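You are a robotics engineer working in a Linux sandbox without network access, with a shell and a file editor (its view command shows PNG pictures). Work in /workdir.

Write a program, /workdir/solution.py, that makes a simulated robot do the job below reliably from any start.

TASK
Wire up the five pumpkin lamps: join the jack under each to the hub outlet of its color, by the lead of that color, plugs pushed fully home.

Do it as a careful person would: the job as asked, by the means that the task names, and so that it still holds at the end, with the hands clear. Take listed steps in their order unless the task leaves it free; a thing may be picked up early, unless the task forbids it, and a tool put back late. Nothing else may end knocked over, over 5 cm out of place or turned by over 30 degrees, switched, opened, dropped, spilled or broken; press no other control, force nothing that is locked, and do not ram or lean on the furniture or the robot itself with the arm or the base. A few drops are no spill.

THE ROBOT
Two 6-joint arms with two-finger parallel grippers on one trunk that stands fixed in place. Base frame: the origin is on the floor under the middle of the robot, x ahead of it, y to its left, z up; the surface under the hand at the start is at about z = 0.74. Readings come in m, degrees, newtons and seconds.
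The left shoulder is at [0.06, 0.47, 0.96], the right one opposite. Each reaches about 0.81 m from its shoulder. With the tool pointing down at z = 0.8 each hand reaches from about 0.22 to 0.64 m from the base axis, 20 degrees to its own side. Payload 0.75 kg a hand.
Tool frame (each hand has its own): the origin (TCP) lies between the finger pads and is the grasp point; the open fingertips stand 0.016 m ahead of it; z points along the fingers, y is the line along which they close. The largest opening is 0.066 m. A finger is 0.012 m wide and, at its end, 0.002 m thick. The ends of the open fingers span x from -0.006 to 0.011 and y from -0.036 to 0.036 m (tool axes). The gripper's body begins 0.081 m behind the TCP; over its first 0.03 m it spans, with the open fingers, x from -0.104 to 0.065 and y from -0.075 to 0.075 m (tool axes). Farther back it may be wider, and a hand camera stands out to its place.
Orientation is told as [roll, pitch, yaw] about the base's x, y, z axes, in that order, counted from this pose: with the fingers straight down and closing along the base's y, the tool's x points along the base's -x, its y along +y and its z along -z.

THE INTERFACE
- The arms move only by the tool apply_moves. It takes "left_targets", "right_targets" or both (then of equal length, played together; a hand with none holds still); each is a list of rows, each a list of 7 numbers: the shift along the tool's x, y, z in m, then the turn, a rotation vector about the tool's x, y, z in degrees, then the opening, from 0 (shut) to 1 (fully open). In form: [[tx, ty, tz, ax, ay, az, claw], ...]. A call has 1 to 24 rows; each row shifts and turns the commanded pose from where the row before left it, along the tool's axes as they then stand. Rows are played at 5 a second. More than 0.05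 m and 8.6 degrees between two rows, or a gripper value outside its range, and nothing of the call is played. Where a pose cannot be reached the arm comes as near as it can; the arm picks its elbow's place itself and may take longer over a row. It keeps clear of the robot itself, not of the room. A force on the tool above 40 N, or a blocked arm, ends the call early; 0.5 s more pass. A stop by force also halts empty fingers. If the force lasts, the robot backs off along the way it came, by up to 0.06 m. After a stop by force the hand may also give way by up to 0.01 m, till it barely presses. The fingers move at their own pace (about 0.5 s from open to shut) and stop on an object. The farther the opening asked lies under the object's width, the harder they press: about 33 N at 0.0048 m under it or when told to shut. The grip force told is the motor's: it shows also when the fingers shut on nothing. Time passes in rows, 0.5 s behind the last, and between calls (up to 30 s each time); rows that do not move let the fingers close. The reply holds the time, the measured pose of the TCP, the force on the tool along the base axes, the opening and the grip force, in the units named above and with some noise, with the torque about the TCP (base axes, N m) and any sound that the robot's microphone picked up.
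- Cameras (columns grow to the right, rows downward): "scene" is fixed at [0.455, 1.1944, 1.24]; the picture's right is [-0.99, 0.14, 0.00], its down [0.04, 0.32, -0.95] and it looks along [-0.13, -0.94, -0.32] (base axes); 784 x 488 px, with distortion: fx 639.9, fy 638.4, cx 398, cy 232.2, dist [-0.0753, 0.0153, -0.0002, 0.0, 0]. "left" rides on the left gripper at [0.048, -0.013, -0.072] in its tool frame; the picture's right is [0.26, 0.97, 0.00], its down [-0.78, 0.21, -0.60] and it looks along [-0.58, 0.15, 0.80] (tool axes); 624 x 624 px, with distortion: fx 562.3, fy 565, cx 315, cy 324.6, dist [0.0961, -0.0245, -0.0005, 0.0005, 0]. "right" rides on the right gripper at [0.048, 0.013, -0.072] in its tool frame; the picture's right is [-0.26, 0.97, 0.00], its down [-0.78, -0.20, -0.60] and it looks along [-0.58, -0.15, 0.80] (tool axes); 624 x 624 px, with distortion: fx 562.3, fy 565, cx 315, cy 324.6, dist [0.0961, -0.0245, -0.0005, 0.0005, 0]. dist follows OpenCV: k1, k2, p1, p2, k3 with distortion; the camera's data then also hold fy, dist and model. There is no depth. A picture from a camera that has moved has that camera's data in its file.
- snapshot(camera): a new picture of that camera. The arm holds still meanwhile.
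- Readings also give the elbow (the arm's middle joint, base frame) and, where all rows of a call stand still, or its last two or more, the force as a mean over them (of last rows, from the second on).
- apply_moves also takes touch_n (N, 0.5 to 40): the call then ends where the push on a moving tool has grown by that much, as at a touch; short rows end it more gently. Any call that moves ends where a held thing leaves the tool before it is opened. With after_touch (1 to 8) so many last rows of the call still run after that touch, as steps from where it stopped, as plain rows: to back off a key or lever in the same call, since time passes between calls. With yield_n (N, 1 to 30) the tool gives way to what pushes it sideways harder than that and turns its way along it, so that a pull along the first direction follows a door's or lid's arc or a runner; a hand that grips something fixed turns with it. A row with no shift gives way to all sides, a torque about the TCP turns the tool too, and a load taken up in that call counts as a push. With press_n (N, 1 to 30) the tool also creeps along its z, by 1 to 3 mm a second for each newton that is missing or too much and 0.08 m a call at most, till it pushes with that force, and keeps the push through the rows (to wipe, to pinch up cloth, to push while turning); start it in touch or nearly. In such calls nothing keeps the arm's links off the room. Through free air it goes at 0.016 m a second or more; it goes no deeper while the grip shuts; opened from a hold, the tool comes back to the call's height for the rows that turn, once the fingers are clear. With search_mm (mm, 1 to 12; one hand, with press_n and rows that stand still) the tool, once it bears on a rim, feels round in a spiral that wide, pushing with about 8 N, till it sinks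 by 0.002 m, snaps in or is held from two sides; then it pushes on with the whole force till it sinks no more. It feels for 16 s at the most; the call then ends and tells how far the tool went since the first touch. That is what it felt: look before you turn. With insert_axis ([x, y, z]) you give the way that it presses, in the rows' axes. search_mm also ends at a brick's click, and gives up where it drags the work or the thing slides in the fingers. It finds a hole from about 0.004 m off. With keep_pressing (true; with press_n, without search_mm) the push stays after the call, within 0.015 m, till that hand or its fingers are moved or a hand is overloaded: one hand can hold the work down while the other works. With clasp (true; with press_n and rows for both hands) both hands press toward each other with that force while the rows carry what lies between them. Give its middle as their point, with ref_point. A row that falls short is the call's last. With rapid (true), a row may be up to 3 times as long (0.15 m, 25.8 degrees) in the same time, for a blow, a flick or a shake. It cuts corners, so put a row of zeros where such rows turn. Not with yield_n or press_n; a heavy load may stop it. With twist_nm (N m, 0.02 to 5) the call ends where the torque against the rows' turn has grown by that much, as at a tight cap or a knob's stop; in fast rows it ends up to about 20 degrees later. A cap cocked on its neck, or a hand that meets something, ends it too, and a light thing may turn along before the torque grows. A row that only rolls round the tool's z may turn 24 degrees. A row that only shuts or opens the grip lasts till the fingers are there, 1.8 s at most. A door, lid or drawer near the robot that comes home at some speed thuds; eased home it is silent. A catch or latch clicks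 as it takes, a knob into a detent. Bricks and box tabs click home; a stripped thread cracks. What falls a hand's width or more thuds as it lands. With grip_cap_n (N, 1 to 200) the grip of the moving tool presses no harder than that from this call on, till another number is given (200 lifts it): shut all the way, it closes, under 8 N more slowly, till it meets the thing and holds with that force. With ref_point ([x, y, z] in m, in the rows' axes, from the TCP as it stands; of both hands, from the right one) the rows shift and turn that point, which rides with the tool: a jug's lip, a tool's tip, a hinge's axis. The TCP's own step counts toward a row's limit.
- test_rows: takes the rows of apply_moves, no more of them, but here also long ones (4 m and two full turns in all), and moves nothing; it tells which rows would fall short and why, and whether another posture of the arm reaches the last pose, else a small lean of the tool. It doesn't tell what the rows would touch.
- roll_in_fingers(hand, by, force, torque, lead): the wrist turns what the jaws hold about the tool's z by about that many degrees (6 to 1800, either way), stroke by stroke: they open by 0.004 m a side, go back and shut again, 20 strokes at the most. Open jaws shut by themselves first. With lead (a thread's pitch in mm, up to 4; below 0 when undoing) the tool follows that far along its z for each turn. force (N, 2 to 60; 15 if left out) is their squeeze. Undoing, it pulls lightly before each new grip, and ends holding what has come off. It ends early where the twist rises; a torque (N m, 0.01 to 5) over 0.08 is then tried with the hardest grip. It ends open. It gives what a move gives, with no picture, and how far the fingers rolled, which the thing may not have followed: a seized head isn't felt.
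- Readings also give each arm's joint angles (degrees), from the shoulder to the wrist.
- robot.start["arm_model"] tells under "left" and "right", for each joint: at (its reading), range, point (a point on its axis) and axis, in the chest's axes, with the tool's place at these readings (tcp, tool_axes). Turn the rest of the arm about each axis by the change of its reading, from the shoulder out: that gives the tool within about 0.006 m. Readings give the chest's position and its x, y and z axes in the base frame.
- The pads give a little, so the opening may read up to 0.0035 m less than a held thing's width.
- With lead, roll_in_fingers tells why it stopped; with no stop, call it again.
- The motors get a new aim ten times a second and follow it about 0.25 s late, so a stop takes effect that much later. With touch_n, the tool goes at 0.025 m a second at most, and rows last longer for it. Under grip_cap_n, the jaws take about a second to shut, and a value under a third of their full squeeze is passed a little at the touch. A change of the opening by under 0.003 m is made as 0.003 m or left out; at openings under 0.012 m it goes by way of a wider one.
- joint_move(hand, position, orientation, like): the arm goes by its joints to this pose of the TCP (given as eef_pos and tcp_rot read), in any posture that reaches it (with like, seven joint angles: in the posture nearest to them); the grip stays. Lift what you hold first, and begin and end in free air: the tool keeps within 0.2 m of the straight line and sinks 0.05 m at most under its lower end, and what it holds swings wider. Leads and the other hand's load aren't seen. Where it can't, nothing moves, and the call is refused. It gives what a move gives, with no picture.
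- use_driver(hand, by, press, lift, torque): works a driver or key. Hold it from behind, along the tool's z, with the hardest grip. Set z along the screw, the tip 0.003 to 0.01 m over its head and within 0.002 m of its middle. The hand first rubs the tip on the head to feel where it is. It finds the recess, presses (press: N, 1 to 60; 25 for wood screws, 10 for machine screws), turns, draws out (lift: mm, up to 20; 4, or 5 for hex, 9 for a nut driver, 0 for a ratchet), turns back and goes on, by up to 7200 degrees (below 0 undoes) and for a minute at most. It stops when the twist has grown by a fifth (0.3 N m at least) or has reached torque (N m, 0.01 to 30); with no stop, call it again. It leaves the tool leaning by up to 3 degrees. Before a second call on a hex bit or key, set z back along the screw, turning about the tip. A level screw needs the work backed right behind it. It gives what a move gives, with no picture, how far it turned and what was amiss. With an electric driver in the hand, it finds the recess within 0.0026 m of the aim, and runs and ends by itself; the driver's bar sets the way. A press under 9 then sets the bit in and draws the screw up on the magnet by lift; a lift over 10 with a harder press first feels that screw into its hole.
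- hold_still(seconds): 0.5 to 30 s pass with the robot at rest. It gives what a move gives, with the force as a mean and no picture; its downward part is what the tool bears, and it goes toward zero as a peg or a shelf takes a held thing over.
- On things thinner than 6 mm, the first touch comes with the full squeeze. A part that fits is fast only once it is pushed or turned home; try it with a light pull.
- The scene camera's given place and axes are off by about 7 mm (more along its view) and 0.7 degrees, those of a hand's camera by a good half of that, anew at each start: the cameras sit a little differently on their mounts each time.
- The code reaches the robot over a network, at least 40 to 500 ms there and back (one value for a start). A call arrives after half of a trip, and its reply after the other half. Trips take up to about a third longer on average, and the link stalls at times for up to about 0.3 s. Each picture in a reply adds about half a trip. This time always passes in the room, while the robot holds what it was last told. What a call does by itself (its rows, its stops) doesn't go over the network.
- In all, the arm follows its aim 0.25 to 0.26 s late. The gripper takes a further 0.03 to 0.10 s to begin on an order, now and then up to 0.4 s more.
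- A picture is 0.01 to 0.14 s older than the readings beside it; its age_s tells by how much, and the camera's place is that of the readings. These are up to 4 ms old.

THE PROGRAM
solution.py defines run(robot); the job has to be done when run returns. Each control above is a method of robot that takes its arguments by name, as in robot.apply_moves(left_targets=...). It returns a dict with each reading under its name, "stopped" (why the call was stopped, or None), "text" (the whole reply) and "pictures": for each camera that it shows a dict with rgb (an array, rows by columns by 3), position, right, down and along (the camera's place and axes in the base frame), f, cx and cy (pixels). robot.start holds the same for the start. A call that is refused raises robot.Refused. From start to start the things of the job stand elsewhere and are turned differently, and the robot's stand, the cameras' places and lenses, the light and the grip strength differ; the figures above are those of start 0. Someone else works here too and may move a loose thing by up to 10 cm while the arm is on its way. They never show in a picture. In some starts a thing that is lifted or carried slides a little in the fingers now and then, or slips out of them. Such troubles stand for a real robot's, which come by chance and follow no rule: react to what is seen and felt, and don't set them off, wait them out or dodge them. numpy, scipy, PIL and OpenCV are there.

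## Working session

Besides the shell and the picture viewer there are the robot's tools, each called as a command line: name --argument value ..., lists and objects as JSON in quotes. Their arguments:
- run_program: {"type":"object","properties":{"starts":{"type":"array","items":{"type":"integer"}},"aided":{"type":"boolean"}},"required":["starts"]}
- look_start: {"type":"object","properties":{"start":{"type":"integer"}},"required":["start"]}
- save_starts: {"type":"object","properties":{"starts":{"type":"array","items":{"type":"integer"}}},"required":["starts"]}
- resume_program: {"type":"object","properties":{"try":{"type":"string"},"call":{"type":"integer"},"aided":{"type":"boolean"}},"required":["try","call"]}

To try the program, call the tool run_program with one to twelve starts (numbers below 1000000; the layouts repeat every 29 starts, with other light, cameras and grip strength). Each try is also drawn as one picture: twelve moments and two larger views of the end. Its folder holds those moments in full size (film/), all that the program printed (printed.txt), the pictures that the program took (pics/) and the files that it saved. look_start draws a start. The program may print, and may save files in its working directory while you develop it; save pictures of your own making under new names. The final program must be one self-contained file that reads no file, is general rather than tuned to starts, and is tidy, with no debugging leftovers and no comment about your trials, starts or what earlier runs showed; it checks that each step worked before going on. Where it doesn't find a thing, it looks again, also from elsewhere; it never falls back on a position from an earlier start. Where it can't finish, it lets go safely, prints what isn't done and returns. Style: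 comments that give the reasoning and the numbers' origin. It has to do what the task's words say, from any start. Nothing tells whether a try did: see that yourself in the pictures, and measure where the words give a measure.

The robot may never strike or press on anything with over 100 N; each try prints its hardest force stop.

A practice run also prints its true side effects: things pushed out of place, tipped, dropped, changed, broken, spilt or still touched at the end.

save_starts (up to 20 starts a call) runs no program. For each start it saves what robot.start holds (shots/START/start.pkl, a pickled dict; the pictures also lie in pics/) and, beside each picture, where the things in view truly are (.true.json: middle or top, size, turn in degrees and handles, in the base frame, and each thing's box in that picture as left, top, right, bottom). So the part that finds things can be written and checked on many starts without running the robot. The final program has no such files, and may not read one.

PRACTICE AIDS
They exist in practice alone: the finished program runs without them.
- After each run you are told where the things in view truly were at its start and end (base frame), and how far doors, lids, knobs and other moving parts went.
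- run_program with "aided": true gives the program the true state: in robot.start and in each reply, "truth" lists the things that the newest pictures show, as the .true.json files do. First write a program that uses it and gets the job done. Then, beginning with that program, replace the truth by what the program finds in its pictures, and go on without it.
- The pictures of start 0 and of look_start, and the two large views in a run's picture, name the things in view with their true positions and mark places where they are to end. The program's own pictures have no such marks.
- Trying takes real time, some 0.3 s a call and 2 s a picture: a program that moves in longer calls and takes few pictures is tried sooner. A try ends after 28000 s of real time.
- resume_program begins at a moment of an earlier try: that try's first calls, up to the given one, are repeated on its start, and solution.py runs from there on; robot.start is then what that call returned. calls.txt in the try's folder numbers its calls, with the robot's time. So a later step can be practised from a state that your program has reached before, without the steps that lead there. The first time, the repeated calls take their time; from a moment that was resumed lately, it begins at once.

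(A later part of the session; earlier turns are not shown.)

View /workdir/viz/g.png

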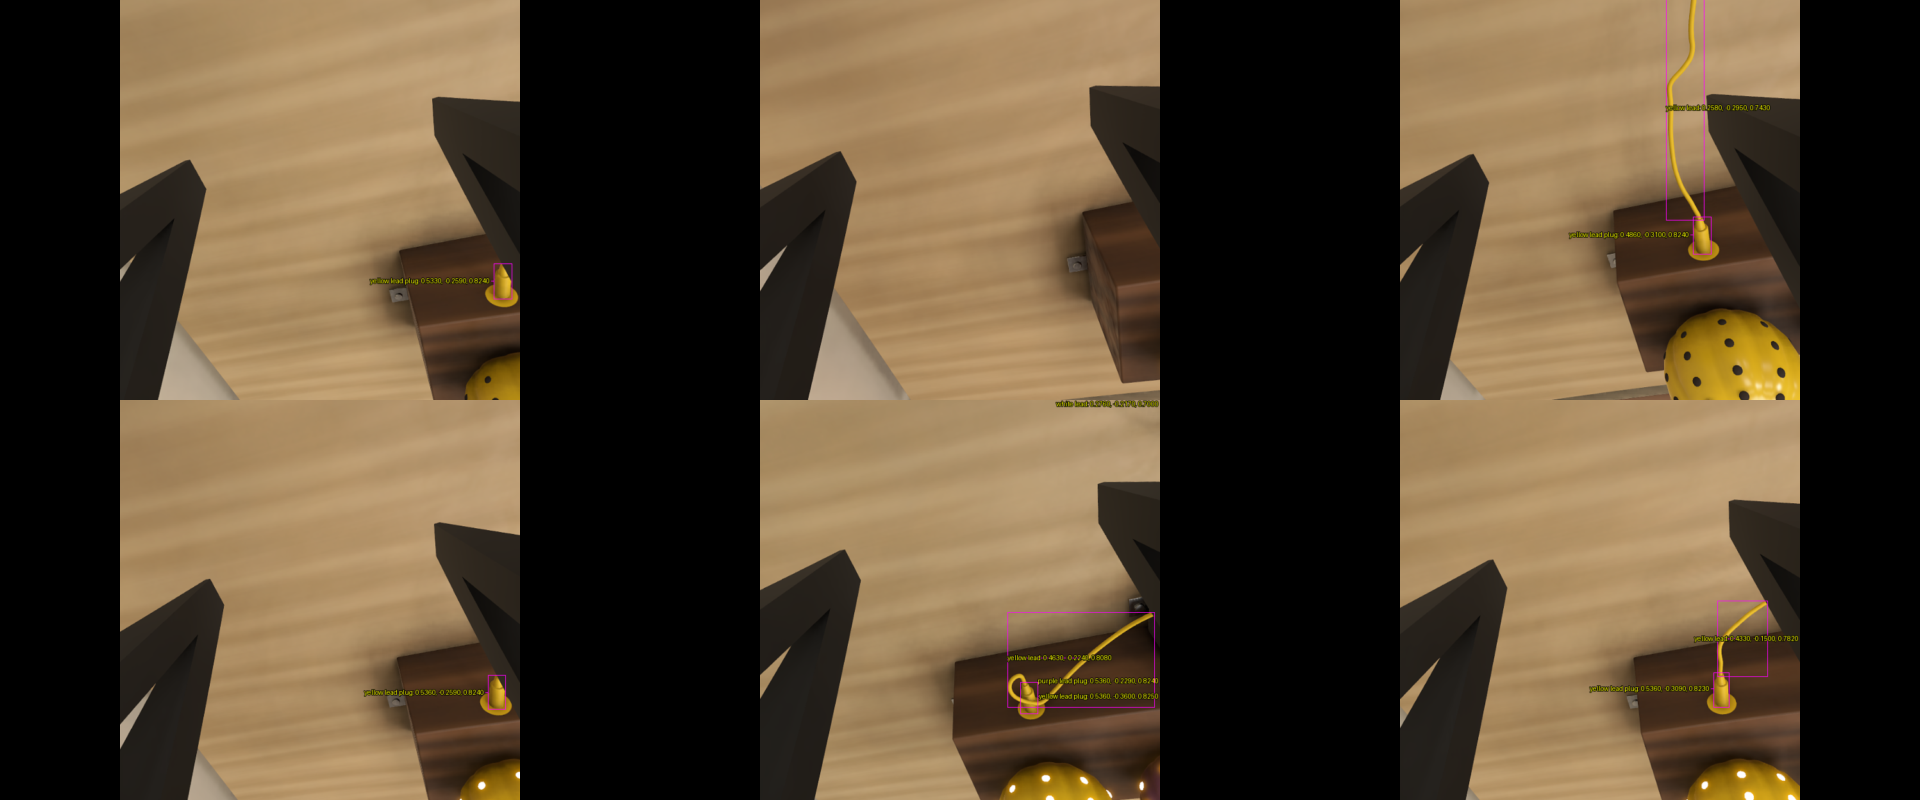

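```bash
cd /workdir; wc -l src/*.py dev/*.py; cat src/10_base.py
```

```text
   375 src/10_base.py
   222 src/20_plug.py
   209 src/25_close.py
   131 src/30_arm.py
    58 src/35_room.py
   168 src/40_survey.py
   134 src/45_table.py
   150 src/50_hand.py
   486 src/60_work.py
    12 dev/a1.py
    17 dev/a2.py
    58 dev/a3.py
    37 dev/a4.py
     9 dev/a5.py
    77 dev/a6.py
    22 dev/a7.py
    25 dev/b1.py
    19 dev/b2.py
     9 dev/b3.py
    19 dev/b4.py
    26 dev/b5.py
    10 dev/bench.py
    10 dev/bench2.py
    16 dev/c1.py
     9 dev/c2.py
     5 dev/c3.py
    15 dev/c4.py
    36 dev/carve.py
    48 dev/dbg.py
    25 dev/e1.py
    34 dev/e2.py
    13 dev/hook.py
    74 dev/kin.py
    16 dev/lay.py
     2 dev/load.py
    12 dev/plan0.py
    16 dev/t.py
    52 dev/vis.py
  2656 total
import numpy as np
import cv2
from scipy.ndimage import map_coordinates
from scipy.optimize import linear_sum_assignment
from scipy.sparse.csgraph import dijkstra
from scipy.spatial import cKDTree

HANDS = ("left", "right")
SIDE = {"left": 1, "right": -1}
EX, EY, EZ = np.eye(3)
rad = np.radians

TABLE_Z = 0.74
RING_R = 0.013
# Ring middles in the frame of the fixture (origin: the hub's middle outlet, x into the holes):
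# five outlets at a pitch of 48 mm, and five jacks at 130 mm, 59 mm behind and 54 mm above them.
SLOTS = np.array([[0, 0.048 * i, 0] for i in range(-2, 3)]
                 + [[0.0594, 0.130 * i, 0.0543] for i in range(-2, 3)])
OUTLET_Z = TABLE_Z + 0.030


# ---------------------------------------------------------------- geometry

def unit(v):
    return v / (np.linalg.norm(v, axis=-1, keepdims=True) + 1e-15)


def turn(v):
    """Rotation matrix of a rotation vector."""
    return cv2.Rodrigues(np.asarray(v, float))[0]


def turn_of(R):
    """Rotation vector of a rotation matrix."""
    v = np.array([R[2, 1] - R[1, 2], R[0, 2] - R[2, 0], R[1, 0] - R[0, 1]]) / 2
    s, c = np.linalg.norm(v), (np.trace(R) - 1) / 2
    if s < 1e-4:
        return v if c > 0 else cv2.Rodrigues(R)[0].ravel()
    return v / s * np.arctan2(s, c)


def rot_x(a):
    c, s = np.cos(a), np.sin(a)
    return np.array([[1, 0, 0], [0, c, -s], [0, s, c]])


def rot_y(a):
    c, s = np.cos(a), np.sin(a)
    return np.array([[c, 0, s], [0, 1, 0], [-s, 0, c]])


def rot_z(a):
    c, s = np.cos(a), np.sin(a)
    return np.array([[c, -s, 0], [s, c, 0], [0, 0, 1]])


def pose(p, R=np.eye(3)):
    M = np.eye(4)
    M[:3, :3], M[:3, 3] = R, p
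    return M


def inverse(M):
    return pose(-M[:3, 3] @ M[:3, :3], M[:3, :3].T)


def apply(M, points):
    return np.asarray(points) @ M[:3, :3].T + M[:3, 3]


def shifted(M, d):
    return pose(M[:3, 3] + d, M[:3, :3])


def nearest_rotation(A):
    u, _, vt = np.linalg.svd(A)
    return u @ vt


def angle_between(a, b):
    return np.arctan2(np.linalg.norm(np.cross(a, b)), a @ b)


DOWN = np.diag([-1.0, 1.0, -1.0])  # the tool's axes at roll = pitch = yaw = 0


def hand_axes(yaw, tilt, lean=0.0):
    """Tool axes facing along yaw, the wrist tilted back by tilt and leaned to the right by lean."""
    return rot_z(yaw) @ rot_x(lean) @ rot_y(-tilt) @ DOWN


def lattice(*axes):
    return np.stack(np.meshgrid(*axes), -1).reshape(-1, len(axes))


def solve(residual, x, step, rounds):
    """Gauss-Newton with Cauchy weights; residual(x) gives (errors, width of the weight for each)."""
    x = np.array(x, float)
    for _ in range(rounds):
        e, width = residual(x)
        J = np.stack([residual(x + d)[0] - e for d in np.eye(len(x)) * step], 1) / step
        w = 1 / (1 + (e / width) ** 2)
        x -= np.linalg.solve(J.T @ (J * w[:, None]) + 1e-6 * np.eye(len(x)), J.T @ (e * w))
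    return x


class Chain:
    """Closed-form kinematics of one arm (waist, shoulder, elbow, spherical wrist), from its arm_model."""

    def __init__(self, start, hand):
        model = start["arm_model"][hand]
        chest = np.array(start["chest position"])
        point = np.array(model["point"]) + chest
        self.tool_at_start = pose(np.array(model["tcp"]) + chest, nearest_rotation(np.array(model["tool_axes"]).T))
        self.sign = np.sign(model["axis"][0][2])
        self.shoulder = point[1]
        at = rad(model["at"])
        self.upper = (rot_z(self.sign * at[0]) @ rot_y(at[1])).T @ (point[3] - point[1]) * [1, 0, 1]
        self.fore = np.linalg.norm(point[5] - point[3])
        self.hand = np.linalg.norm(self.tool_at_start[:3, 3] - point[5])
        self.range = rad(model["range"])[[0, 1, 3, 4, 5, 6]]  # the model's third joint is a dummy

    def forward(self, q):
        R = rot_z(self.sign * q[0]) @ rot_y(q[1])
        p = self.shoulder + R @ self.upper
        R = R @ rot_y(q[2])
        p = p + R[:, 2] * self.fore
        R = R @ rot_z(self.sign * q[3]) @ rot_y(q[4]) @ rot_z(self.sign * q[5])
        return pose(p + R[:, 2] * self.hand, R)

    def backward(self, M):
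        """Joint angles with the elbow up and the wrist bent down, or None out of reach."""
        w = M[:3, 3] - M[:3, 2] * self.hand - self.shoulder
        a, kink = np.linalg.norm(self.upper), np.arctan2(self.upper[0], self.upper[2])
        c = (w @ w - a * a - self.fore ** 2) / (2 * a * self.fore)
        if abs(c) > 1:
            return None
        bend = np.arccos(c)
        waist = np.arctan2(w[1], w[0])
        lift = np.arctan2(np.hypot(w[0], w[1]), w[2]) - np.arctan2(self.fore * np.sin(bend), a + self.fore * c)
        W = (rot_z(waist) @ rot_y(lift + bend)).T @ M[:3, :3]
        return np.array([self.sign * waist, lift - kink, bend + kink, self.sign * np.arctan2(W[1, 2], W[0, 2]),
                         np.arccos(np.clip(W[2, 2], -1, 1)), self.sign * np.arctan2(W[2, 1], -W[2, 0])])


# ---------------------------------------------------------------- pictures

class Picture:
    """A camera's picture with its lens model; `told` is the camera's pose by the readings."""

    def __init__(self, data):
        self.rgb = np.ascontiguousarray(data["rgb"], np.float32)
        self.K = np.array([[data["f"], 0, data["cx"]], [0, data.get("fy", data["f"]), data["cy"]], [0, 0, 1.0]])
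        self.dist = np.array(data.get("dist", np.zeros(5)), float)
        self.told = pose(data["position"], nearest_rotation(np.array([data["right"], data["down"], data["along"]]).T))

    def project(self, points, camera):
        c = (np.asarray(points) - camera[:3, 3]) @ camera[:3, :3]
        z = np.maximum(c[..., 2], 1e-3)
        x, y = c[..., 0] / z, c[..., 1] / z
        r = np.minimum(x * x + y * y, 1.5)  # the lens polynomial folds back far outside the picture
        k1, k2, p1, p2, k3 = self.dist
        g = 1 + r * (k1 + r * (k2 + r * k3))
        u, v = x * g + 2 * p1 * x * y + p2 * (r + 2 * x * x), y * g + p1 * (r + 2 * y * y) + 2 * p2 * x * y
        return np.stack([self.K[0, 0] * u + self.K[0, 2], self.K[1, 1] * v + self.K[1, 2]], -1)

    def rays(self, pixels):
        """Camera-frame rays with z = 1."""
        n = cv2.undistortPoints(np.asarray(pixels, float).reshape(-1, 1, 2), self.K, self.dist)[:, 0]
        return np.c_[n, np.ones(len(n))]

    def inside(self, pixels, margin=2):
        h, w = self.rgb.shape[:2]
        u, v = pixels[..., 0], pixels[..., 1]
        return (u >= margin) & (v >= margin) & (u < w - 1 - margin) & (v < h - 1 - margin)


def sample(image, pixels):
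    at = [pixels[..., 1], pixels[..., 0]]
    if image.ndim == 2:
        return map_coordinates(image, at, order=1, mode="nearest")
    return np.stack([sample(image[..., k], pixels) for k in range(image.shape[2])], -1)


def strongest_fall(profiles, steps):
    """Place (to a fraction of a step) and steepness of the sharpest drop in each row."""
    slope = cv2.GaussianBlur(-np.gradient(profiles, axis=1).astype(np.float32), (9, 1), 1.6)
    i, k = np.arange(len(slope)), np.clip(slope.argmax(1), 1, len(steps) - 2)
    a, b, c = slope[i, k - 1], slope[i, k], slope[i, k + 1]
    part = np.clip((a - c) / np.minimum(2 * (a - 2 * b + c), -1e-6), -1, 1)
    return steps[k] + part * (steps[1] - steps[0]), b


AROUND = np.linspace(0, 2 * np.pi, 48, endpoint=False)
RING = RING_R * np.stack([0 * AROUND, np.cos(AROUND), np.sin(AROUND)], 1)


def ellipse_points(ellipse, t, scale=1.0):
    (cx, cy), (a, b), tilt = ellipse
    x, y, c, s = a / 2 * np.cos(t) * scale, b / 2 * np.sin(t) * scale, np.cos(rad(tilt)), np.sin(rad(tilt))
    return np.stack([cx + x * c - y * s, cy + x * s + y * c], -1)


def ellipse_misfit(ellipse, points):
    centre, (a, b), tilt = ellipse
    x, y = ((points - centre) @ rot_z(rad(tilt))[:2, :2]).T
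    return np.abs(1 - 1 / np.maximum(np.hypot(2 * x / a, 2 * y / b), 1e-6)) * np.hypot(x, y)


def middle_and_size(outline):
    """Centroid and equal-area radius of closed outlines, shape (..., n, 2)."""
    x, y = outline[..., 0], outline[..., 1]
    x1, y1 = np.roll(x, -1, -1), np.roll(y, -1, -1)
    cross = x * y1 - x1 * y
    area = cross.sum(-1) / 2
    return np.stack([((x + x1) * cross).sum(-1) / 6 / area, ((y + y1) * cross).sum(-1) / 6 / area,
                     np.sqrt(np.abs(area) / np.pi)], -1)


def colour_name(rgb):
    """By hue and saturation; the bounds lie midway between the five paints."""
    hue, saturation, _ = cv2.cvtColor(np.float32([[rgb]]) / 255, cv2.COLOR_RGB2HSV)[0, 0]
    if saturation < 0.33:
        return "white"
    return "orange" if hue < 35 or hue > 345 else "yellow" if hue < 70 else "green" if hue < 180 else "purple"


def find_rings(pic):
    """Whole rings: evenly coloured ellipses with a dark hole. Gives (colour, middle and size on the plane z = 1)."""
    smooth = cv2.GaussianBlur(pic.rgb, (0, 0), 0.9)
    found, middles = [], []
    for channel in range(3):
        for level in 22 * 1.23 ** np.arange(10):
            mask = (smooth[..., channel] > level).astype(np.uint8)
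            outlines, tree = cv2.findContours(mask, cv2.RETR_CCOMP, cv2.CHAIN_APPROX_NONE)
            for i, outline in enumerate(outlines):
                if not 40 < len(outline) < 900 or tree[0, i, 3] >= 0 or tree[0, i, 2] < 0:
                    continue
                e = cv2.fitEllipse(outline)
                if min(e[1]) < 10 or ellipse_misfit(e, outline[:, 0]).mean() > 0.6:
                    continue
                if any(np.hypot(*np.subtract(e[0], m)) < 6 for m in middles):
                    continue
                paint = sample(smooth, ellipse_points(e, AROUND[:, None], np.array([0.5, 0.65, 0.8]))).reshape(-1, 3)
                colour = np.median(paint, 0)
                hole = sample(smooth, ellipse_points(e, AROUND, 0.08)).max(-1).min()
                if hole > 0.75 * colour.max() or np.percentile(np.abs(paint - colour).max(1), 85) > 0.2 * colour.max() + 4:
                    continue
                # The edge lies where the colour is half way between the paint and its ground.
                rim = ellipse_points(e, AROUND)
                out = unit(np.roll(rim, -1, 0) - np.roll(rim, 1, 0))[:, ::-1] * [1, -1]
                steps = np.linspace(-3.5, 3.5, 15)
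                across = sample(pic.rgb, rim[:, None] + out[:, None] * steps[:, None])
                ground = across[:, -2:].mean(1, keepdims=True)
                gap = across[:, :2].mean(1, keepdims=True) - ground
                share = np.clip(((across - ground) * gap).sum(-1) / ((gap ** 2).sum(-1) + 1e-6), -0.2, 1.2)
                rim = rim + out * (steps[0] + (share[:, 1:] + share[:, :-1]).sum(1) * 0.25)[:, None]
                e = cv2.fitEllipse(rim.astype(np.float32))
                if pic.inside(rim, 3).all() and np.percentile(ellipse_misfit(e, rim), 90) < 0.6:
                    middles.append(e[0])
                    found.append((colour_name(colour), middle_and_size(pic.rays(ellipse_points(e, AROUND))[:, :2])))
    return found


# Three straight edges of a finger's outline as its hand's camera sees it (back, tip, front), in the
# tool frame, y counted outward from half the opening. Triangulated from pictures at several openings.
FINGER_EDGES = 1e-3 * np.array([[[13.5, 13.25, -10], [8.3, 1.98, 16]],
                                [[8.3, -0.08, 16], [-1.5, -0.14, 16]],
                                [[-1.5, -0.14, 16], [-10.8, 2.44, -10]]])


def finger_outline(pic, mount, width):
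    """Pixels along both fingers' edges, and the normals that point off the fingers."""
    share = np.linspace(0.1, 0.9, 10)[:, None]
    points, normals = [], []
    for side in (-1, 1):
        for a, b in (FINGER_EDGES + [0, width / 2, 0]) * [1, side, 1]:
            p = pic.project(a + share * (b - a), mount)
            points.append(p)
            normals.append(np.tile(unit(p[-1] - p[0])[::-1] * [-side, side], (len(p), 1)))
    return np.vstack(points), np.vstack(normals)


def remounted(mount, change):
    return pose(mount[:3, 3] + change[:3], mount[:3, :3] @ turn(change[3:]))


MOUNT_SPREAD = np.array([0.004] * 3 + [0.005] * 3)  # about half of 7 mm and 0.7 degrees, as specified


def find_finger_edges(pic, mount, width):
    """The dark fingers against the table tell how the camera really sits. Gives edge points and normals."""
    grey = pic.rgb.mean(-1)
    points, normals = finger_outline(pic, mount, width)

    def contrast(change):
        p = finger_outline(pic, remounted(mount, change), width)[0]
        return (sample(grey, p + 7 * normals) - sample(grey, p - 7 * normals)).sum()

    grid = np.arange(-0.014, 0.0141, 0.002)
    change = max((np.r_[mount[:3, :3] @ [a, b, c], 0, 0, 0] for a in grid for b in grid for c in grid[1::4]), key=contrast)
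    for reach in (14, 9, 5, 3):
        points, normals = finger_outline(pic, remounted(mount, change), width)
        steps = np.arange(-reach, reach + 0.1, 0.5)
        offset, steep = strongest_fall(-sample(grey, points[:, None] + normals[:, None] * steps[:, None]), steps)
        edges, good = points + normals * offset[:, None], (steep > 3) & pic.inside(points, 5)

        def residual(x):
            e = ((finger_outline(pic, remounted(mount, x), width)[0] - edges) * normals).sum(1)[good]
            return np.r_[e, x / MOUNT_SPREAD], np.r_[np.full(len(e), reach / 5), np.full(6, 1e3)]

        change = solve(residual, change, 1e-6, 3)
    good[good] = np.abs(residual(change)[0][:-6]) < 1
    return (edges, normals * good[:, None]) if good.mean() > 0.7 else None


class Calibration:
    """What lies between an arm's readings and the room: joint offsets, a shift of its base, the camera's seat."""

    # Expected sizes: the readings are told to be off by some millimetres and 2 to 6 degrees, mostly at the wrist.
    SPREAD = np.r_[rad([1, 0.5, 0.5, 3, 1.5, 3]), 0.005, 0.005, 0.002, MOUNT_SPREAD]

    def __init__(self, start, hand):
        self.chain = Chain(start, hand)
        self.told_mount = inverse(self.chain.tool_at_start) @ Picture(start["pictures"][hand]).told
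        self.x = np.zeros(15)
        self.finger_views = []
        self.ring_views = []

    def mount(self, x=None):
        return remounted(self.told_mount, (self.x if x is None else x)[9:])

    def tool(self, q, x=None):
        x = self.x if x is None else x
        return shifted(self.chain.forward(q + x[:6]), x[6:9])

    def camera(self, q, x=None):
        return self.tool(q, x) @ self.mount(x)

    def joints(self, M):
        """The readings at which the tool truly has the pose M."""
        q = self.chain.backward(shifted(M, -self.x[6:9]))
        return None if q is None else q - self.x[:6]

    def joints_of(self, pic):
        return self.chain.backward(pic.told @ inverse(self.told_mount))

    def errors(self, x, fixture):
        """Misfit of everything this arm's camera has seen, in units of about a pixel."""
        e = [np.zeros(0)]
        for pic, width, edges, normals in self.finger_views:
            e.append(((finger_outline(pic, self.mount(x), width)[0] - edges) * normals).sum(1))
        for q, slots, seen in self.ring_views:
            c = apply(inverse(self.camera(q, x)) @ fixture, SLOTS[slots, None] + RING)
            # Sizes are measured five times finer than the arm repeats its place.
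            e.append(((middle_and_size(c[..., :2] / c[..., 2:]) - seen) * 560 * [1, 1, 5]).ravel())
        return np.concatenate(e)


def fixture_pose(f):
    return pose([f[0], f[1], OUTLET_Z], rot_z(f[2]))


def adjust(calibrations, fixture, widths):
    """Fit both arms and the fixture's place (x, y, yaw) to all views together."""
    def residual(x):
        e = np.concatenate([c.errors(x[15 * i:15 * i + 15], fixture_pose(x[30:])) for i, c in enumerate(calibrations)])
        prior = np.r_[x[:30] / np.tile(Calibration.SPREAD, 2), (x[30:] - fixture) / [0.1, 0.1, 0.1]]
        return np.r_[e, prior], np.r_[np.full(len(e), width), np.full(33, 1e3)]

    x = np.r_[calibrations[0].x, calibrations[1].x, fixture]
    for width in widths:
        x = solve(residual, x, 1e-6, 1)
    calibrations[0].x, calibrations[1].x = x[:15], x[15:30]
    return x[30:]
```

```bash
cd /workdir; cat src/60_work.py | head -420
```

```text
# ---------------------------------------------------------------- the job

class Wiring:
    """Plug after plug: find it, take it, and plug it in, or lay it down where a better grip can be had."""

    def __init__(self, robot):
        self.station = Station(robot)
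        self.table = Table(self.station)
        self.holding = None  # (arm, colour, frame in the tool's) while a plug is in a hand
        self.setbacks = np.zeros(len(SLOTS))
        self.failures = []  # (slot, plug, grasp) of each attempt that didn't work

    def name(self, slot):
        return f"{self.station.colours[slot]} {'outlet' if slot < 5 else 'jack'}"

    def open_slots(self):
        return [slot for slot in range(len(SLOTS)) if slot not in self.station.filled]

    def anchor(self, colour):
        """Where this lead's cord leaves its other plug, if that is plugged in."""
        seated = [slot for slot in self.station.filled if self.station.colours[slot] == colour]
        return apply(self.station.slot_pose(seated[0]), -TAIL_L * EX) if seated else None

    def loose(self, colour):
        wanted = sum(self.station.colours[slot] == colour for slot in self.open_slots())
        return sorted((p for p in self.table.plugs if p.colour == colour), key=lambda p: -p.score)[:wanted]

    # ------------------------------------------------------------ choosing

    def order(self, slot):
        """Short carries first, since a long one lays its cord over other leads. A jack waits for the outlets below
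        it, in front of which its cord will hang, and for its own outlet."""
        station, colour = self.station, self.station.colours[slot]
        waits = slot >= 5 and any(other < 5 and (abs(SLOTS[other, 1] - SLOTS[slot, 1]) < 0.06 or station.colours[other] == colour)
                                  for other in self.open_slots())
        carry = min((np.linalg.norm(p.face - station.slot_pose(slot)[:3, 3]) + 3 * self.table.clutter(p, 0.012)
                     for p in self.loose(colour)), default=0)
        return carry + 2 * waits + 0.15 * max(self.setbacks[slot] - 1, 0) ** 2

    def hemmed_in(self, plug):
        """By how much a plug is nearer than 7 cm to the hub or the riser."""
        return max(0.07 - box_distance(apply(inverse(self.station.fixture), [plug.face, plug.tail]), FIXTURE), 0)

    def best_grasp(self, slot, plugs):
        """(plug, grasp, whether it goes straight to the slot), or None. Laying a plug down again costs as much as
        the most awkward plugging. Of two plugs the one nearer the hub goes first, as the stiff cord will push the
        other about. What has failed before is tried another way."""
        station, ways = self.station, []
        for arm in station.arms:
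            plugging = plugging_lean(station, arm, slot, nominal_hold())
            misses = sum(s == slot and g.arm is arm and g.for_plugging for s, _, g in self.failures)
            for plug in plugs:
                failed = [g for _, p, g in self.failures if same_place(p, plug)]
                trouble = (5 * np.linalg.norm(plug.face - station.slot_pose(slot)[:3, 3])
                           + 40 * self.table.clutter(plug, 0.016, True) - 70 * self.hemmed_in(plug))
                for grasp in all_grasps(arm) if len(failed) < 3 else ():
                    cost = grasp.cost(plug, station)
                    if cost is not None:
                        direct = grasp.for_plugging and plugging is not None
                        cost += trouble + (plugging[0] + 0.5 * misses if direct else 4) + 2 * sum(g.kind == grasp.kind for g in failed)
                        ways.append((cost, plug, grasp, direct))
        return min(ways, key=lambda way: way[0])[1:] if ways else None

    def choose(self):
        """The next slot and how to go about it, from pictures taken since the last lead was moved."""
        table, arms = self.table, self.station.arms
        while True:
            slot = min(self.open_slots(), key=self.order)
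            plugs = self.loose(self.station.colours[slot])
            way = self.best_grasp(slot, plugs)
            if way is None:
                # All of the table is looked over: for the plug if it is missing, else for its cord.
                views = sorted(VIEWS + SLANTED_VIEWS * (not plugs), key=lambda v: (v[2], arms[v[0]] is not self.station.active, v))
            else:
                views = [table.view_of(way[0].middle)] + [view for view in VIEWS if view[1] < 0.1 and not way[2]]
            views = [view for view in views if view not in table.fresh]
            if not views:
                return slot, way
            table.look(views[0])

    # ------------------------------------------------------------ taking and laying down

    def see_again(self, arm, plug):
        """Measure a plug from close by. Gives None if it isn't there: someone may have moved it meanwhile."""
        pic, camera = arm.look()
        now = fit_loose(pic, camera, plug, finger_mask(pic, arm.cal.mount(), arm.width))
        say("  seen", now, "was", plug, shown_colour(pic, camera, now, arm.table))  #dbg
        return now if now.score > 0.6 and shown_colour(pic, camera, now, arm.table) in (None, plug.colour) else None

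    def approach(self, plug, grasp):
        """Bring the open fingers over the plug, and look until two measures agree. Gives the plug as measured."""
        arm = grasp.arm
        arm.opening = grasp.opening
        self.station.travel(arm, grasp.tool(plug, 0.065))
        for _ in range(3):
            arm.go(grasp.tool(plug, 0.028), step=0.015)
            before, plug = plug, self.see_again(arm, plug)
            if plug is None:
                self.table.doubt(before)
                raise Setback(f"the {before.colour} plug is not where it was seen")
            self.table.update(before, plug)
            turned = angle_between(plug.axis, before.axis)
            if turned > rad(60) or grasp.cost(plug, self.station, 0.002) is None:
                raise Setback(f"the {plug.colour} plug needs another grip")
            if turned < rad(10) and np.linalg.norm(plug.middle - before.middle) < 0.007:
                break
        return plug

    def descend(self, arm, target):
        """Down to the table in short steps; friction leaves the hand high after a long one."""
        self.table.disturbed()
        for above in (0.008, 0.002, 0, 0, 0, 0):
            error = arm.tool[:3, 3] - target[:3, 3]
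            if not above and error[2] < 0.0007 and np.linalg.norm(error[:2]) < 0.002:
                break
            if error[2] > above + 0.002 or not above:
                arm.go(shifted(target, EZ * above), step=0.005)
        say("  down", (arm.tool[:3, 3] - target[:3, 3]) * 1e3, arm.force)  #dbg

    def take(self, plug, grasp):
        station, arm = self.station, grasp.arm
        plug = self.approach(plug, grasp)
        self.descend(arm, grasp.tool(plug, 0, grasp.opening))
        if abs(grasp.lean) > rad(10):
            arm.grip(0.017)
            self.descend(arm, grasp.tool(plug, 0, 0.017))
        arm.grip(0)
        say("  width", arm.width)  #dbg
        # A barrel alone reads 11 mm, as the pads give a little.
        if not 0.009 < arm.width < 0.017:
            raise Setback(f"the fingers missed the {plug.colour} plug")
        self.holding = (arm, plug.colour, grasp.hold)
        self.table.forget(plug)
        if box_distance(apply(inverse(station.fixture), [plug.face + PIN_L * plug.axis]), FIXTURE) < 0.003:
            arm.go(shifted(arm.tool, -0.014 * direction(plug.yaw)), step=0.005)  # its pin may be in a hole
        # A cord that may be taut is eased by lifting toward its other end.
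        anchor, lifted = self.anchor(plug.colour), arm.tool @ pose(-0.065 * EZ)
        if anchor is not None and np.linalg.norm(anchor - plug.tail) > 0.7 * CORD_L:
            eased = shifted(lifted, 0.02 * unit((anchor - plug.face) * [1, 1, 0]))
            if arm.reach(eased) is not None and station.clearance(eased, arm.width) > 0.008:
                lifted = eased
        arm.go(lifted, step=0.015)
        self.check_hold()

    def check_hold(self):
        arm, colour, _ = self.holding
        if arm.width < 0.003:
            self.holding = None
            raise Setback(f"the {colour} plug slipped out of the fingers")

    def measure_hold(self):
        """A picture of the plug in the fingers. Gives it and the camera's pose, or None if the plug sits amiss."""
        arm, colour, held = self.holding
        pic, camera = arm.look()
        self.check_hold()
        now, score = fit_held(pic, arm.cal.mount(), arm.width, held)
        say("  held", (inverse(nominal_hold()) @ now)[:3, 3] * 1e3, np.degrees(turn_of((inverse(nominal_hold()) @ now)[:3, :3])), "bite %.1f score %.2f w %.4f" % (bite(now) * 1e3, score, arm.width))  #dbg
        if score < 0.6:
            return None
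        self.holding = (arm, colour, now)
        return (pic, camera) if self.fit_to_plug_in() else None

    def fit_to_plug_in(self):
        """Whether the plug sits so that a hard push will neither turn it nor bring the fingers to the panel."""
        arm, _, held = self.holding
        behind = -apply(inverse(held), TIP_CORNERS)[:, 0].max()
        return (0.009 < arm.width < 0.0125 and angle_between(held[:3, 0], nominal_hold()[:3, 0]) < rad(12)
                and 0.0025 < behind < 0.015 and bite(held) > 0.002)

    def laying_pose(self, spot, above=0.0):
        """The tool's pose with the held plug just over the spot: level, unless that would bring the wrist too low."""
        held = self.holding[2]
        tilt = np.arcsin(held[2, 0])
        pitch = np.clip(tilt, -WORK_TILT, WORK_TILT) - tilt
        axis = direction(spot.yaw, pitch)
        face = np.r_[spot.middle[:2], resting_height(pitch) + 0.001] + axis * BARREL_L / 2
        return shifted(hand_on(Plug(spot.colour, face, axis), held), EZ * above)

    def laying_spot(self, slot):
        """A bare place within the cord's length, if possible one from which an arm can take the plug straight to
        its slot."""
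        station, (arm, colour, held) = self.station, self.holding
        takers = [(Grasp(a), plugging_lean(station, a, slot, nominal_hold())) for a in station.arms]
        takers = [(grasp, plugging[0]) for grasp, plugging in takers if plugging is not None]
        anchor, here = self.anchor(colour), arm.tool @ held
        source = anchor if anchor is not None else here[:3, 3] - 0.2 * here[:3, 0]
        spots = []
        for x, y, yaw in lattice(station.place[0] - np.arange(0.08, 0.21, 0.02), np.arange(-0.36, 0.361, 0.02), rad(np.arange(-120, 121, 20))):
            spot = Plug(colour, np.array([x, y, LYING_Z]), direction(yaw))
            if not self.table.on_table(spot.tail, 0.05) or (anchor is not None and np.linalg.norm(spot.tail - anchor) > 0.8 * CORD_L):
                continue
            q = arm.reach(self.laying_pose(spot))
            if q is not None:
                taking = [(grasp.arm.reach(grasp.tool(spot)), cost) for grasp, cost in takers]
                cost = min((strain(t) + cost for t, cost in taking if t is not None), default=10)
                # A plug that points away from its cord's other end has no loop of it close by.
                cost += (strain(q) / 2 + 0.2 * abs(q[5] - arm.q[5]) + 2 * np.linalg.norm(spot.face - station.slot_pose(slot)[:3, 3])
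                         - 0.4 * spot.axis @ unit(spot.face - source)
                         + 60 * self.table.clutter(spot, 0.018) + 15 * self.table.clutter(spot, 0.035)
                         + 3 * sum(same_place(p, spot, 0.03) for _, p, _ in self.failures))
                spots.append((cost, spot))
        possible = []
        for cost, spot in sorted(spots, key=lambda s: s[0]):
            poses = [self.laying_pose(spot, above) for above in (0, 0.05)]
            if all(arm.reach(M) is not None and station.clearance(M, 0.03) > 0.012 for M in poses):
                possible.append(spot)
                if any(grasp.cost(spot, station) is not None for grasp, _ in takers):
                    say("  spot", spot, cost)  #dbg
                    return spot
                if len(possible) > 200:
                    break
        if not possible:
            raise Setback(f"no room to lay the {colour} plug down")
        return possible[0]

    def lay_down(self, slot):
        station, (arm, _, held) = self.station, self.holding
        spot = self.laying_spot(slot)
        down, up = self.laying_pose(spot), self.laying_pose(spot, 0.05)
        station.travel(arm, up, held)
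        self.check_hold()
        arm.go(shifted(down, EZ * 0.015), step=0.015)
        self.descend(arm, down)
        arm.grip(RELEASE_OPENING)
        self.holding = None
        arm.go(up, step=0.02)
        self.table.plugs.append(spot)

    # ------------------------------------------------------------ drawing a plug out by its cord

    def towing_way(self, colour, end):
        """(grasp, stretch of cord, shift) that draws the cord's end into the open lane before the hub."""
        station, table, anchor = self.station, self.table, self.anchor(colour)
        points, lengths = table.follow_cord(colour, end, anchor)
        goals = lattice(station.place[0] - np.arange(0.06, TABLE_DEPTH - 0.02, 0.02), np.arange(-0.5, 0.501, 0.02), TABLE_Z + CORD_R)
        ways = []
        for point, length in zip(points[::3], lengths[::3]):
            near = points[np.linalg.norm(points - point, axis=1) < 0.014]
            _, spread, axes = np.linalg.svd(near - near.mean(0))
            # A bare, straight stretch is 3.6 mm wide and fills the 28 mm that are looked at.
            if not 0.02 < length < 0.6 * CORD_L or len(near) < 15 or spread[1] > 0.3 * spread[0]:
                continue
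            stretch = Plug(colour, near.mean(0) + axes[0] * GRIP_BEHIND, axes[0])
            # The end trails the pinch by the length of cord between them.
            drawn = np.linalg.norm(goals - end, axis=1) - length
            lands = end + unit(goals - end) * drawn[:, None]
            cost = (40 * np.maximum(np.abs(lands[:, 0] - station.place[0] + 0.13) - 0.03, 0) + 10 * np.maximum(np.abs(lands[:, 1]) - 0.3, 0)
                    + 5 * np.linalg.norm(goals - point, axis=1) + 5 * length + 80 * table.clutter(stretch, 0.016, True)
                    + 2 * sum(same_place(p, stretch) for _, p, _ in self.failures))
            usable = (drawn > 0.04) & (anchor is None or np.linalg.norm(goals - anchor, axis=1) < 0.9 * CORD_L - length)
            ways += [(cost[k], stretch, goals[k] - point) for k in np.argsort(cost + 100 * ~usable)[:12] if usable[k]]
        grasps = sorted((Grasp(arm, tilt, flipped) for arm in station.arms for tilt in rad([0, 15, -20]) for flipped in (False, True)),
                        key=lambda grasp: abs(grasp.kind[1]))
        for _, stretch, shift in sorted(ways, key=lambda way: way[0])[:600]:
            for grasp in grasps:
                poses = [shifted(grasp.tool(stretch), shift * share + EZ * above) for share, above in ((0.5, 0.012), (1, 0.012), (1, 0.06))]
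                if (all(grasp.arm.reach(M) is not None for M in poses) and grasp.cost(stretch, station, 0.008) is not None
                        and all(station.clearance(M, grasp.opening) > 0.012 for M in poses)):
                    return grasp, stretch, shift
        raise Setback(f"the {colour} cord offers no hold")

    def tow(self, slot):
        """For a plug that the fingers can't get at or that doesn't show: pinch its cord, and draw it out gently."""
        station, colour = self.station, self.station.colours[slot]
        plugs, anchor = self.loose(colour), self.anchor(colour)
        if plugs:
            end = plugs[0].tail
        else:
            points, lengths = self.table.follow_cord(colour, station.slot_pose(slot)[:3, 3] if anchor is None else anchor)
            if not len(points):
                self.table.disturbed()
                raise Setback(f"the {colour} lead is not to be seen")
            end = points[lengths.argmax()]
        grasp, stretch, shift = self.towing_way(colour, end)
        say("  tow", end * 1e3, stretch, shift * 1e3, grasp.kind)  #dbg
        self.failures.append((slot, stretch, grasp))
        arm = grasp.arm
        arm.opening = RELEASE_OPENING
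        station.travel(arm, grasp.tool(stretch, 0.065))
        arm.go(grasp.tool(stretch, 0.02), step=0.015)
        arm.look()  #dbg
        # So thin a thing is caught only with the fingertips on the table; the second try presses them down lightly.
        for lower in (0.0005, 0.002):
            self.descend(arm, shifted(grasp.tool(stretch), -lower * EZ))
            arm.grip(0)
            say("  width", arm.width)  #dbg
            if arm.width > 0.0006:
                break
            arm.grip(RELEASE_OPENING)
        else:
            raise Setback(f"the fingers missed the {colour} cord")
        lifted = shifted(grasp.tool(stretch), 0.012 * EZ)
        arm.go(lifted, shifted(lifted, shift), step=0.008)
        arm.look()  #dbg
        arm.grip(RELEASE_OPENING)
        arm.go(shifted(lifted, shift + 0.048 * EZ), step=0.02)

    # ------------------------------------------------------------ plugging in

    def plug_in(self, slot):
        """Tells whether the held plug went home; if not, it is still in the hand."""
        station, (arm, colour, _) = self.station, self.holding
        jack = station.slot_pose(slot)
        way = self.measure_hold() and plugging_lean(station, arm, slot, self.holding[2])
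        if way is None:
            return False
        held = self.holding[2]
        station.travel(arm, plugging_pose(jack, held, WAY_IN[0][0], way[1], WAY_IN[0][1]), held)
        self.check_hold()
        arm.go(plugging_pose(jack, held, LOOK_DEPTH, way[1]), step=0.015)
        # The height is the least sure measure, so later tries vary it.
        for offset in (0, 0, 0.0012, -0.0012):
            seen = self.measure_hold()
            held = self.holding[2]
            way = seen and plugging_lean(station, arm, slot, held)
            if way is None:
                return False
            (pic, camera), lean = seen, way[1]
            hidden = (finger_mask(pic, arm.cal.mount(), arm.width)
                      | plug_mask(pic, arm.cal.mount(), held[:3, 3], held[:3, 0]))
            shift, agreeing = fit_rings(pic, camera, station.fixture, hidden, np.full(3, 0.004))
            say("  rings", shift * 1e3, agreeing, "lean %.0f" % np.degrees(lean), np.degrees(arm.q))  #dbg
            seen_jack = jack @ pose(shift * (agreeing.sum() > 25) + offset * EZ)
            if line_up(arm, seen_jack, held, lean) < 0.0025 and push_home(arm, seen_jack, held):
                station.filled.add(slot)
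                self.let_go(arm)
                return True
            arm.go(plugging_pose(seen_jack, held, -0.012, lean), plugging_pose(jack, held, LOOK_DEPTH, lean), step=0.005)
        return False

    def let_go(self, arm):
        """Open, and draw the fingers back along themselves and up, away from the cord."""
        self.holding = None
        arm.grip(RELEASE_OPENING)
        M = arm.tool
        arm.go(shifted(M, -0.02 * M[:3, 2]), shifted(M, -0.04 * M[:3, 2] + 0.02 * EZ), step=0.01)

    # ------------------------------------------------------------ the whole

    def back_off(self, slot):
        """Nothing in the hand, and the hand clear of the table and the fixture."""
        arm = self.station.active
        if arm is None:
            return
        if self.holding is not None:
            arm.grip(0)
            if arm.width < 0.003:
                self.holding = None
        if self.holding is None and arm.opening < RELEASE_OPENING:
            arm.grip(RELEASE_OPENING)
        M = arm.tool
        if self.holding is not None and self.station.clearance(M, 0, self.holding[2]) < 0.003:
            arm.go(shifted(M, -0.016 * self.station.fixture[:3, 0]), step=0.005)  # the pin may be in a hole
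            M = arm.tool
        ways = [shifted(M, d) for d in (-0.05 * M[:3, 2], 0.05 * EZ, 0.04 * (EZ - EX), 0.04 * (EZ + EX))]
        ways = [N for N in ways if arm.reach(N, rad(6)) is not None]
        if ways and (M[2, 3] < TABLE_Z + 0.05 or self.station.clearance(M, arm.width) < 0.02):
            arm.go(max(ways, key=lambda N: min(self.station.clearance(N, arm.width), 0.02)), step=0.015)
        if self.holding is not None:
            self.lay_down(slot)

    def recover(self, slot, why):
        """After a setback. If a plug can't be laid down in three tries, the fingers let it slide out."""
        for tries in range(5):
            print(f"Setback: {why}.")
            if tries >= 3:
                self.holding = None
                self.table.disturbed()
            try:
                return self.back_off(slot)
            except TROUBLES as again:
                why = again

    def step(self):
        """One attempt at the next open slot."""
        slot, way = self.open_slots()[0], None
        try:
            slot, way = self.choose()
            say("== slot", slot, self.name(slot), way and (way[0], way[1].arm.hand, way[1].hold[:3, 0], "lean %.0f" % np.degrees(way[1].lean), way[2]))  #dbg
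            if way is None:
                self.setbacks[slot] += 0.5
                return self.tow(slot)
            plug, grasp, direct = way
            self.take(plug, grasp)
            if not direct:
                self.setbacks[slot] += 0.5
                self.lay_down(slot)
            elif self.plug_in(slot):
                print(f"The {self.name(slot)} is plugged.")
            else:
                raise Setback(f"the plug didn't go into the {self.name(slot)}")
        except TROUBLES as why:
            self.setbacks[slot] += 1
            if way is not None:
                self.failures.append((slot, *way[:2]))
            self.recover(slot, why)

    def prepare(self):
        """Measure the arms and the fixture, and look the table over."""
        station = self.station
        for arm in station.arms:
            station.park(arm)
        for arm in station.arms:
            station.calibrate(arm)
        station.read_colours()
        say(station.colours)  #dbg
        for view in VIEWS[3:] + VIEWS[:3]:
            self.table.look(view)

    def views_of(self, point, ways):
        """Pictures of the point, as (arm, picture, camera): by the arm on its side first, then by the other."""
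        for arm in sorted(self.station.arms, key=lambda arm: -arm.side * point[1]):
            for way in ways:
                seen = self.station.look_from(arm, point, *way)
                if seen is not None:
                    yield (arm, *seen)

    def lit(self, jack):
```

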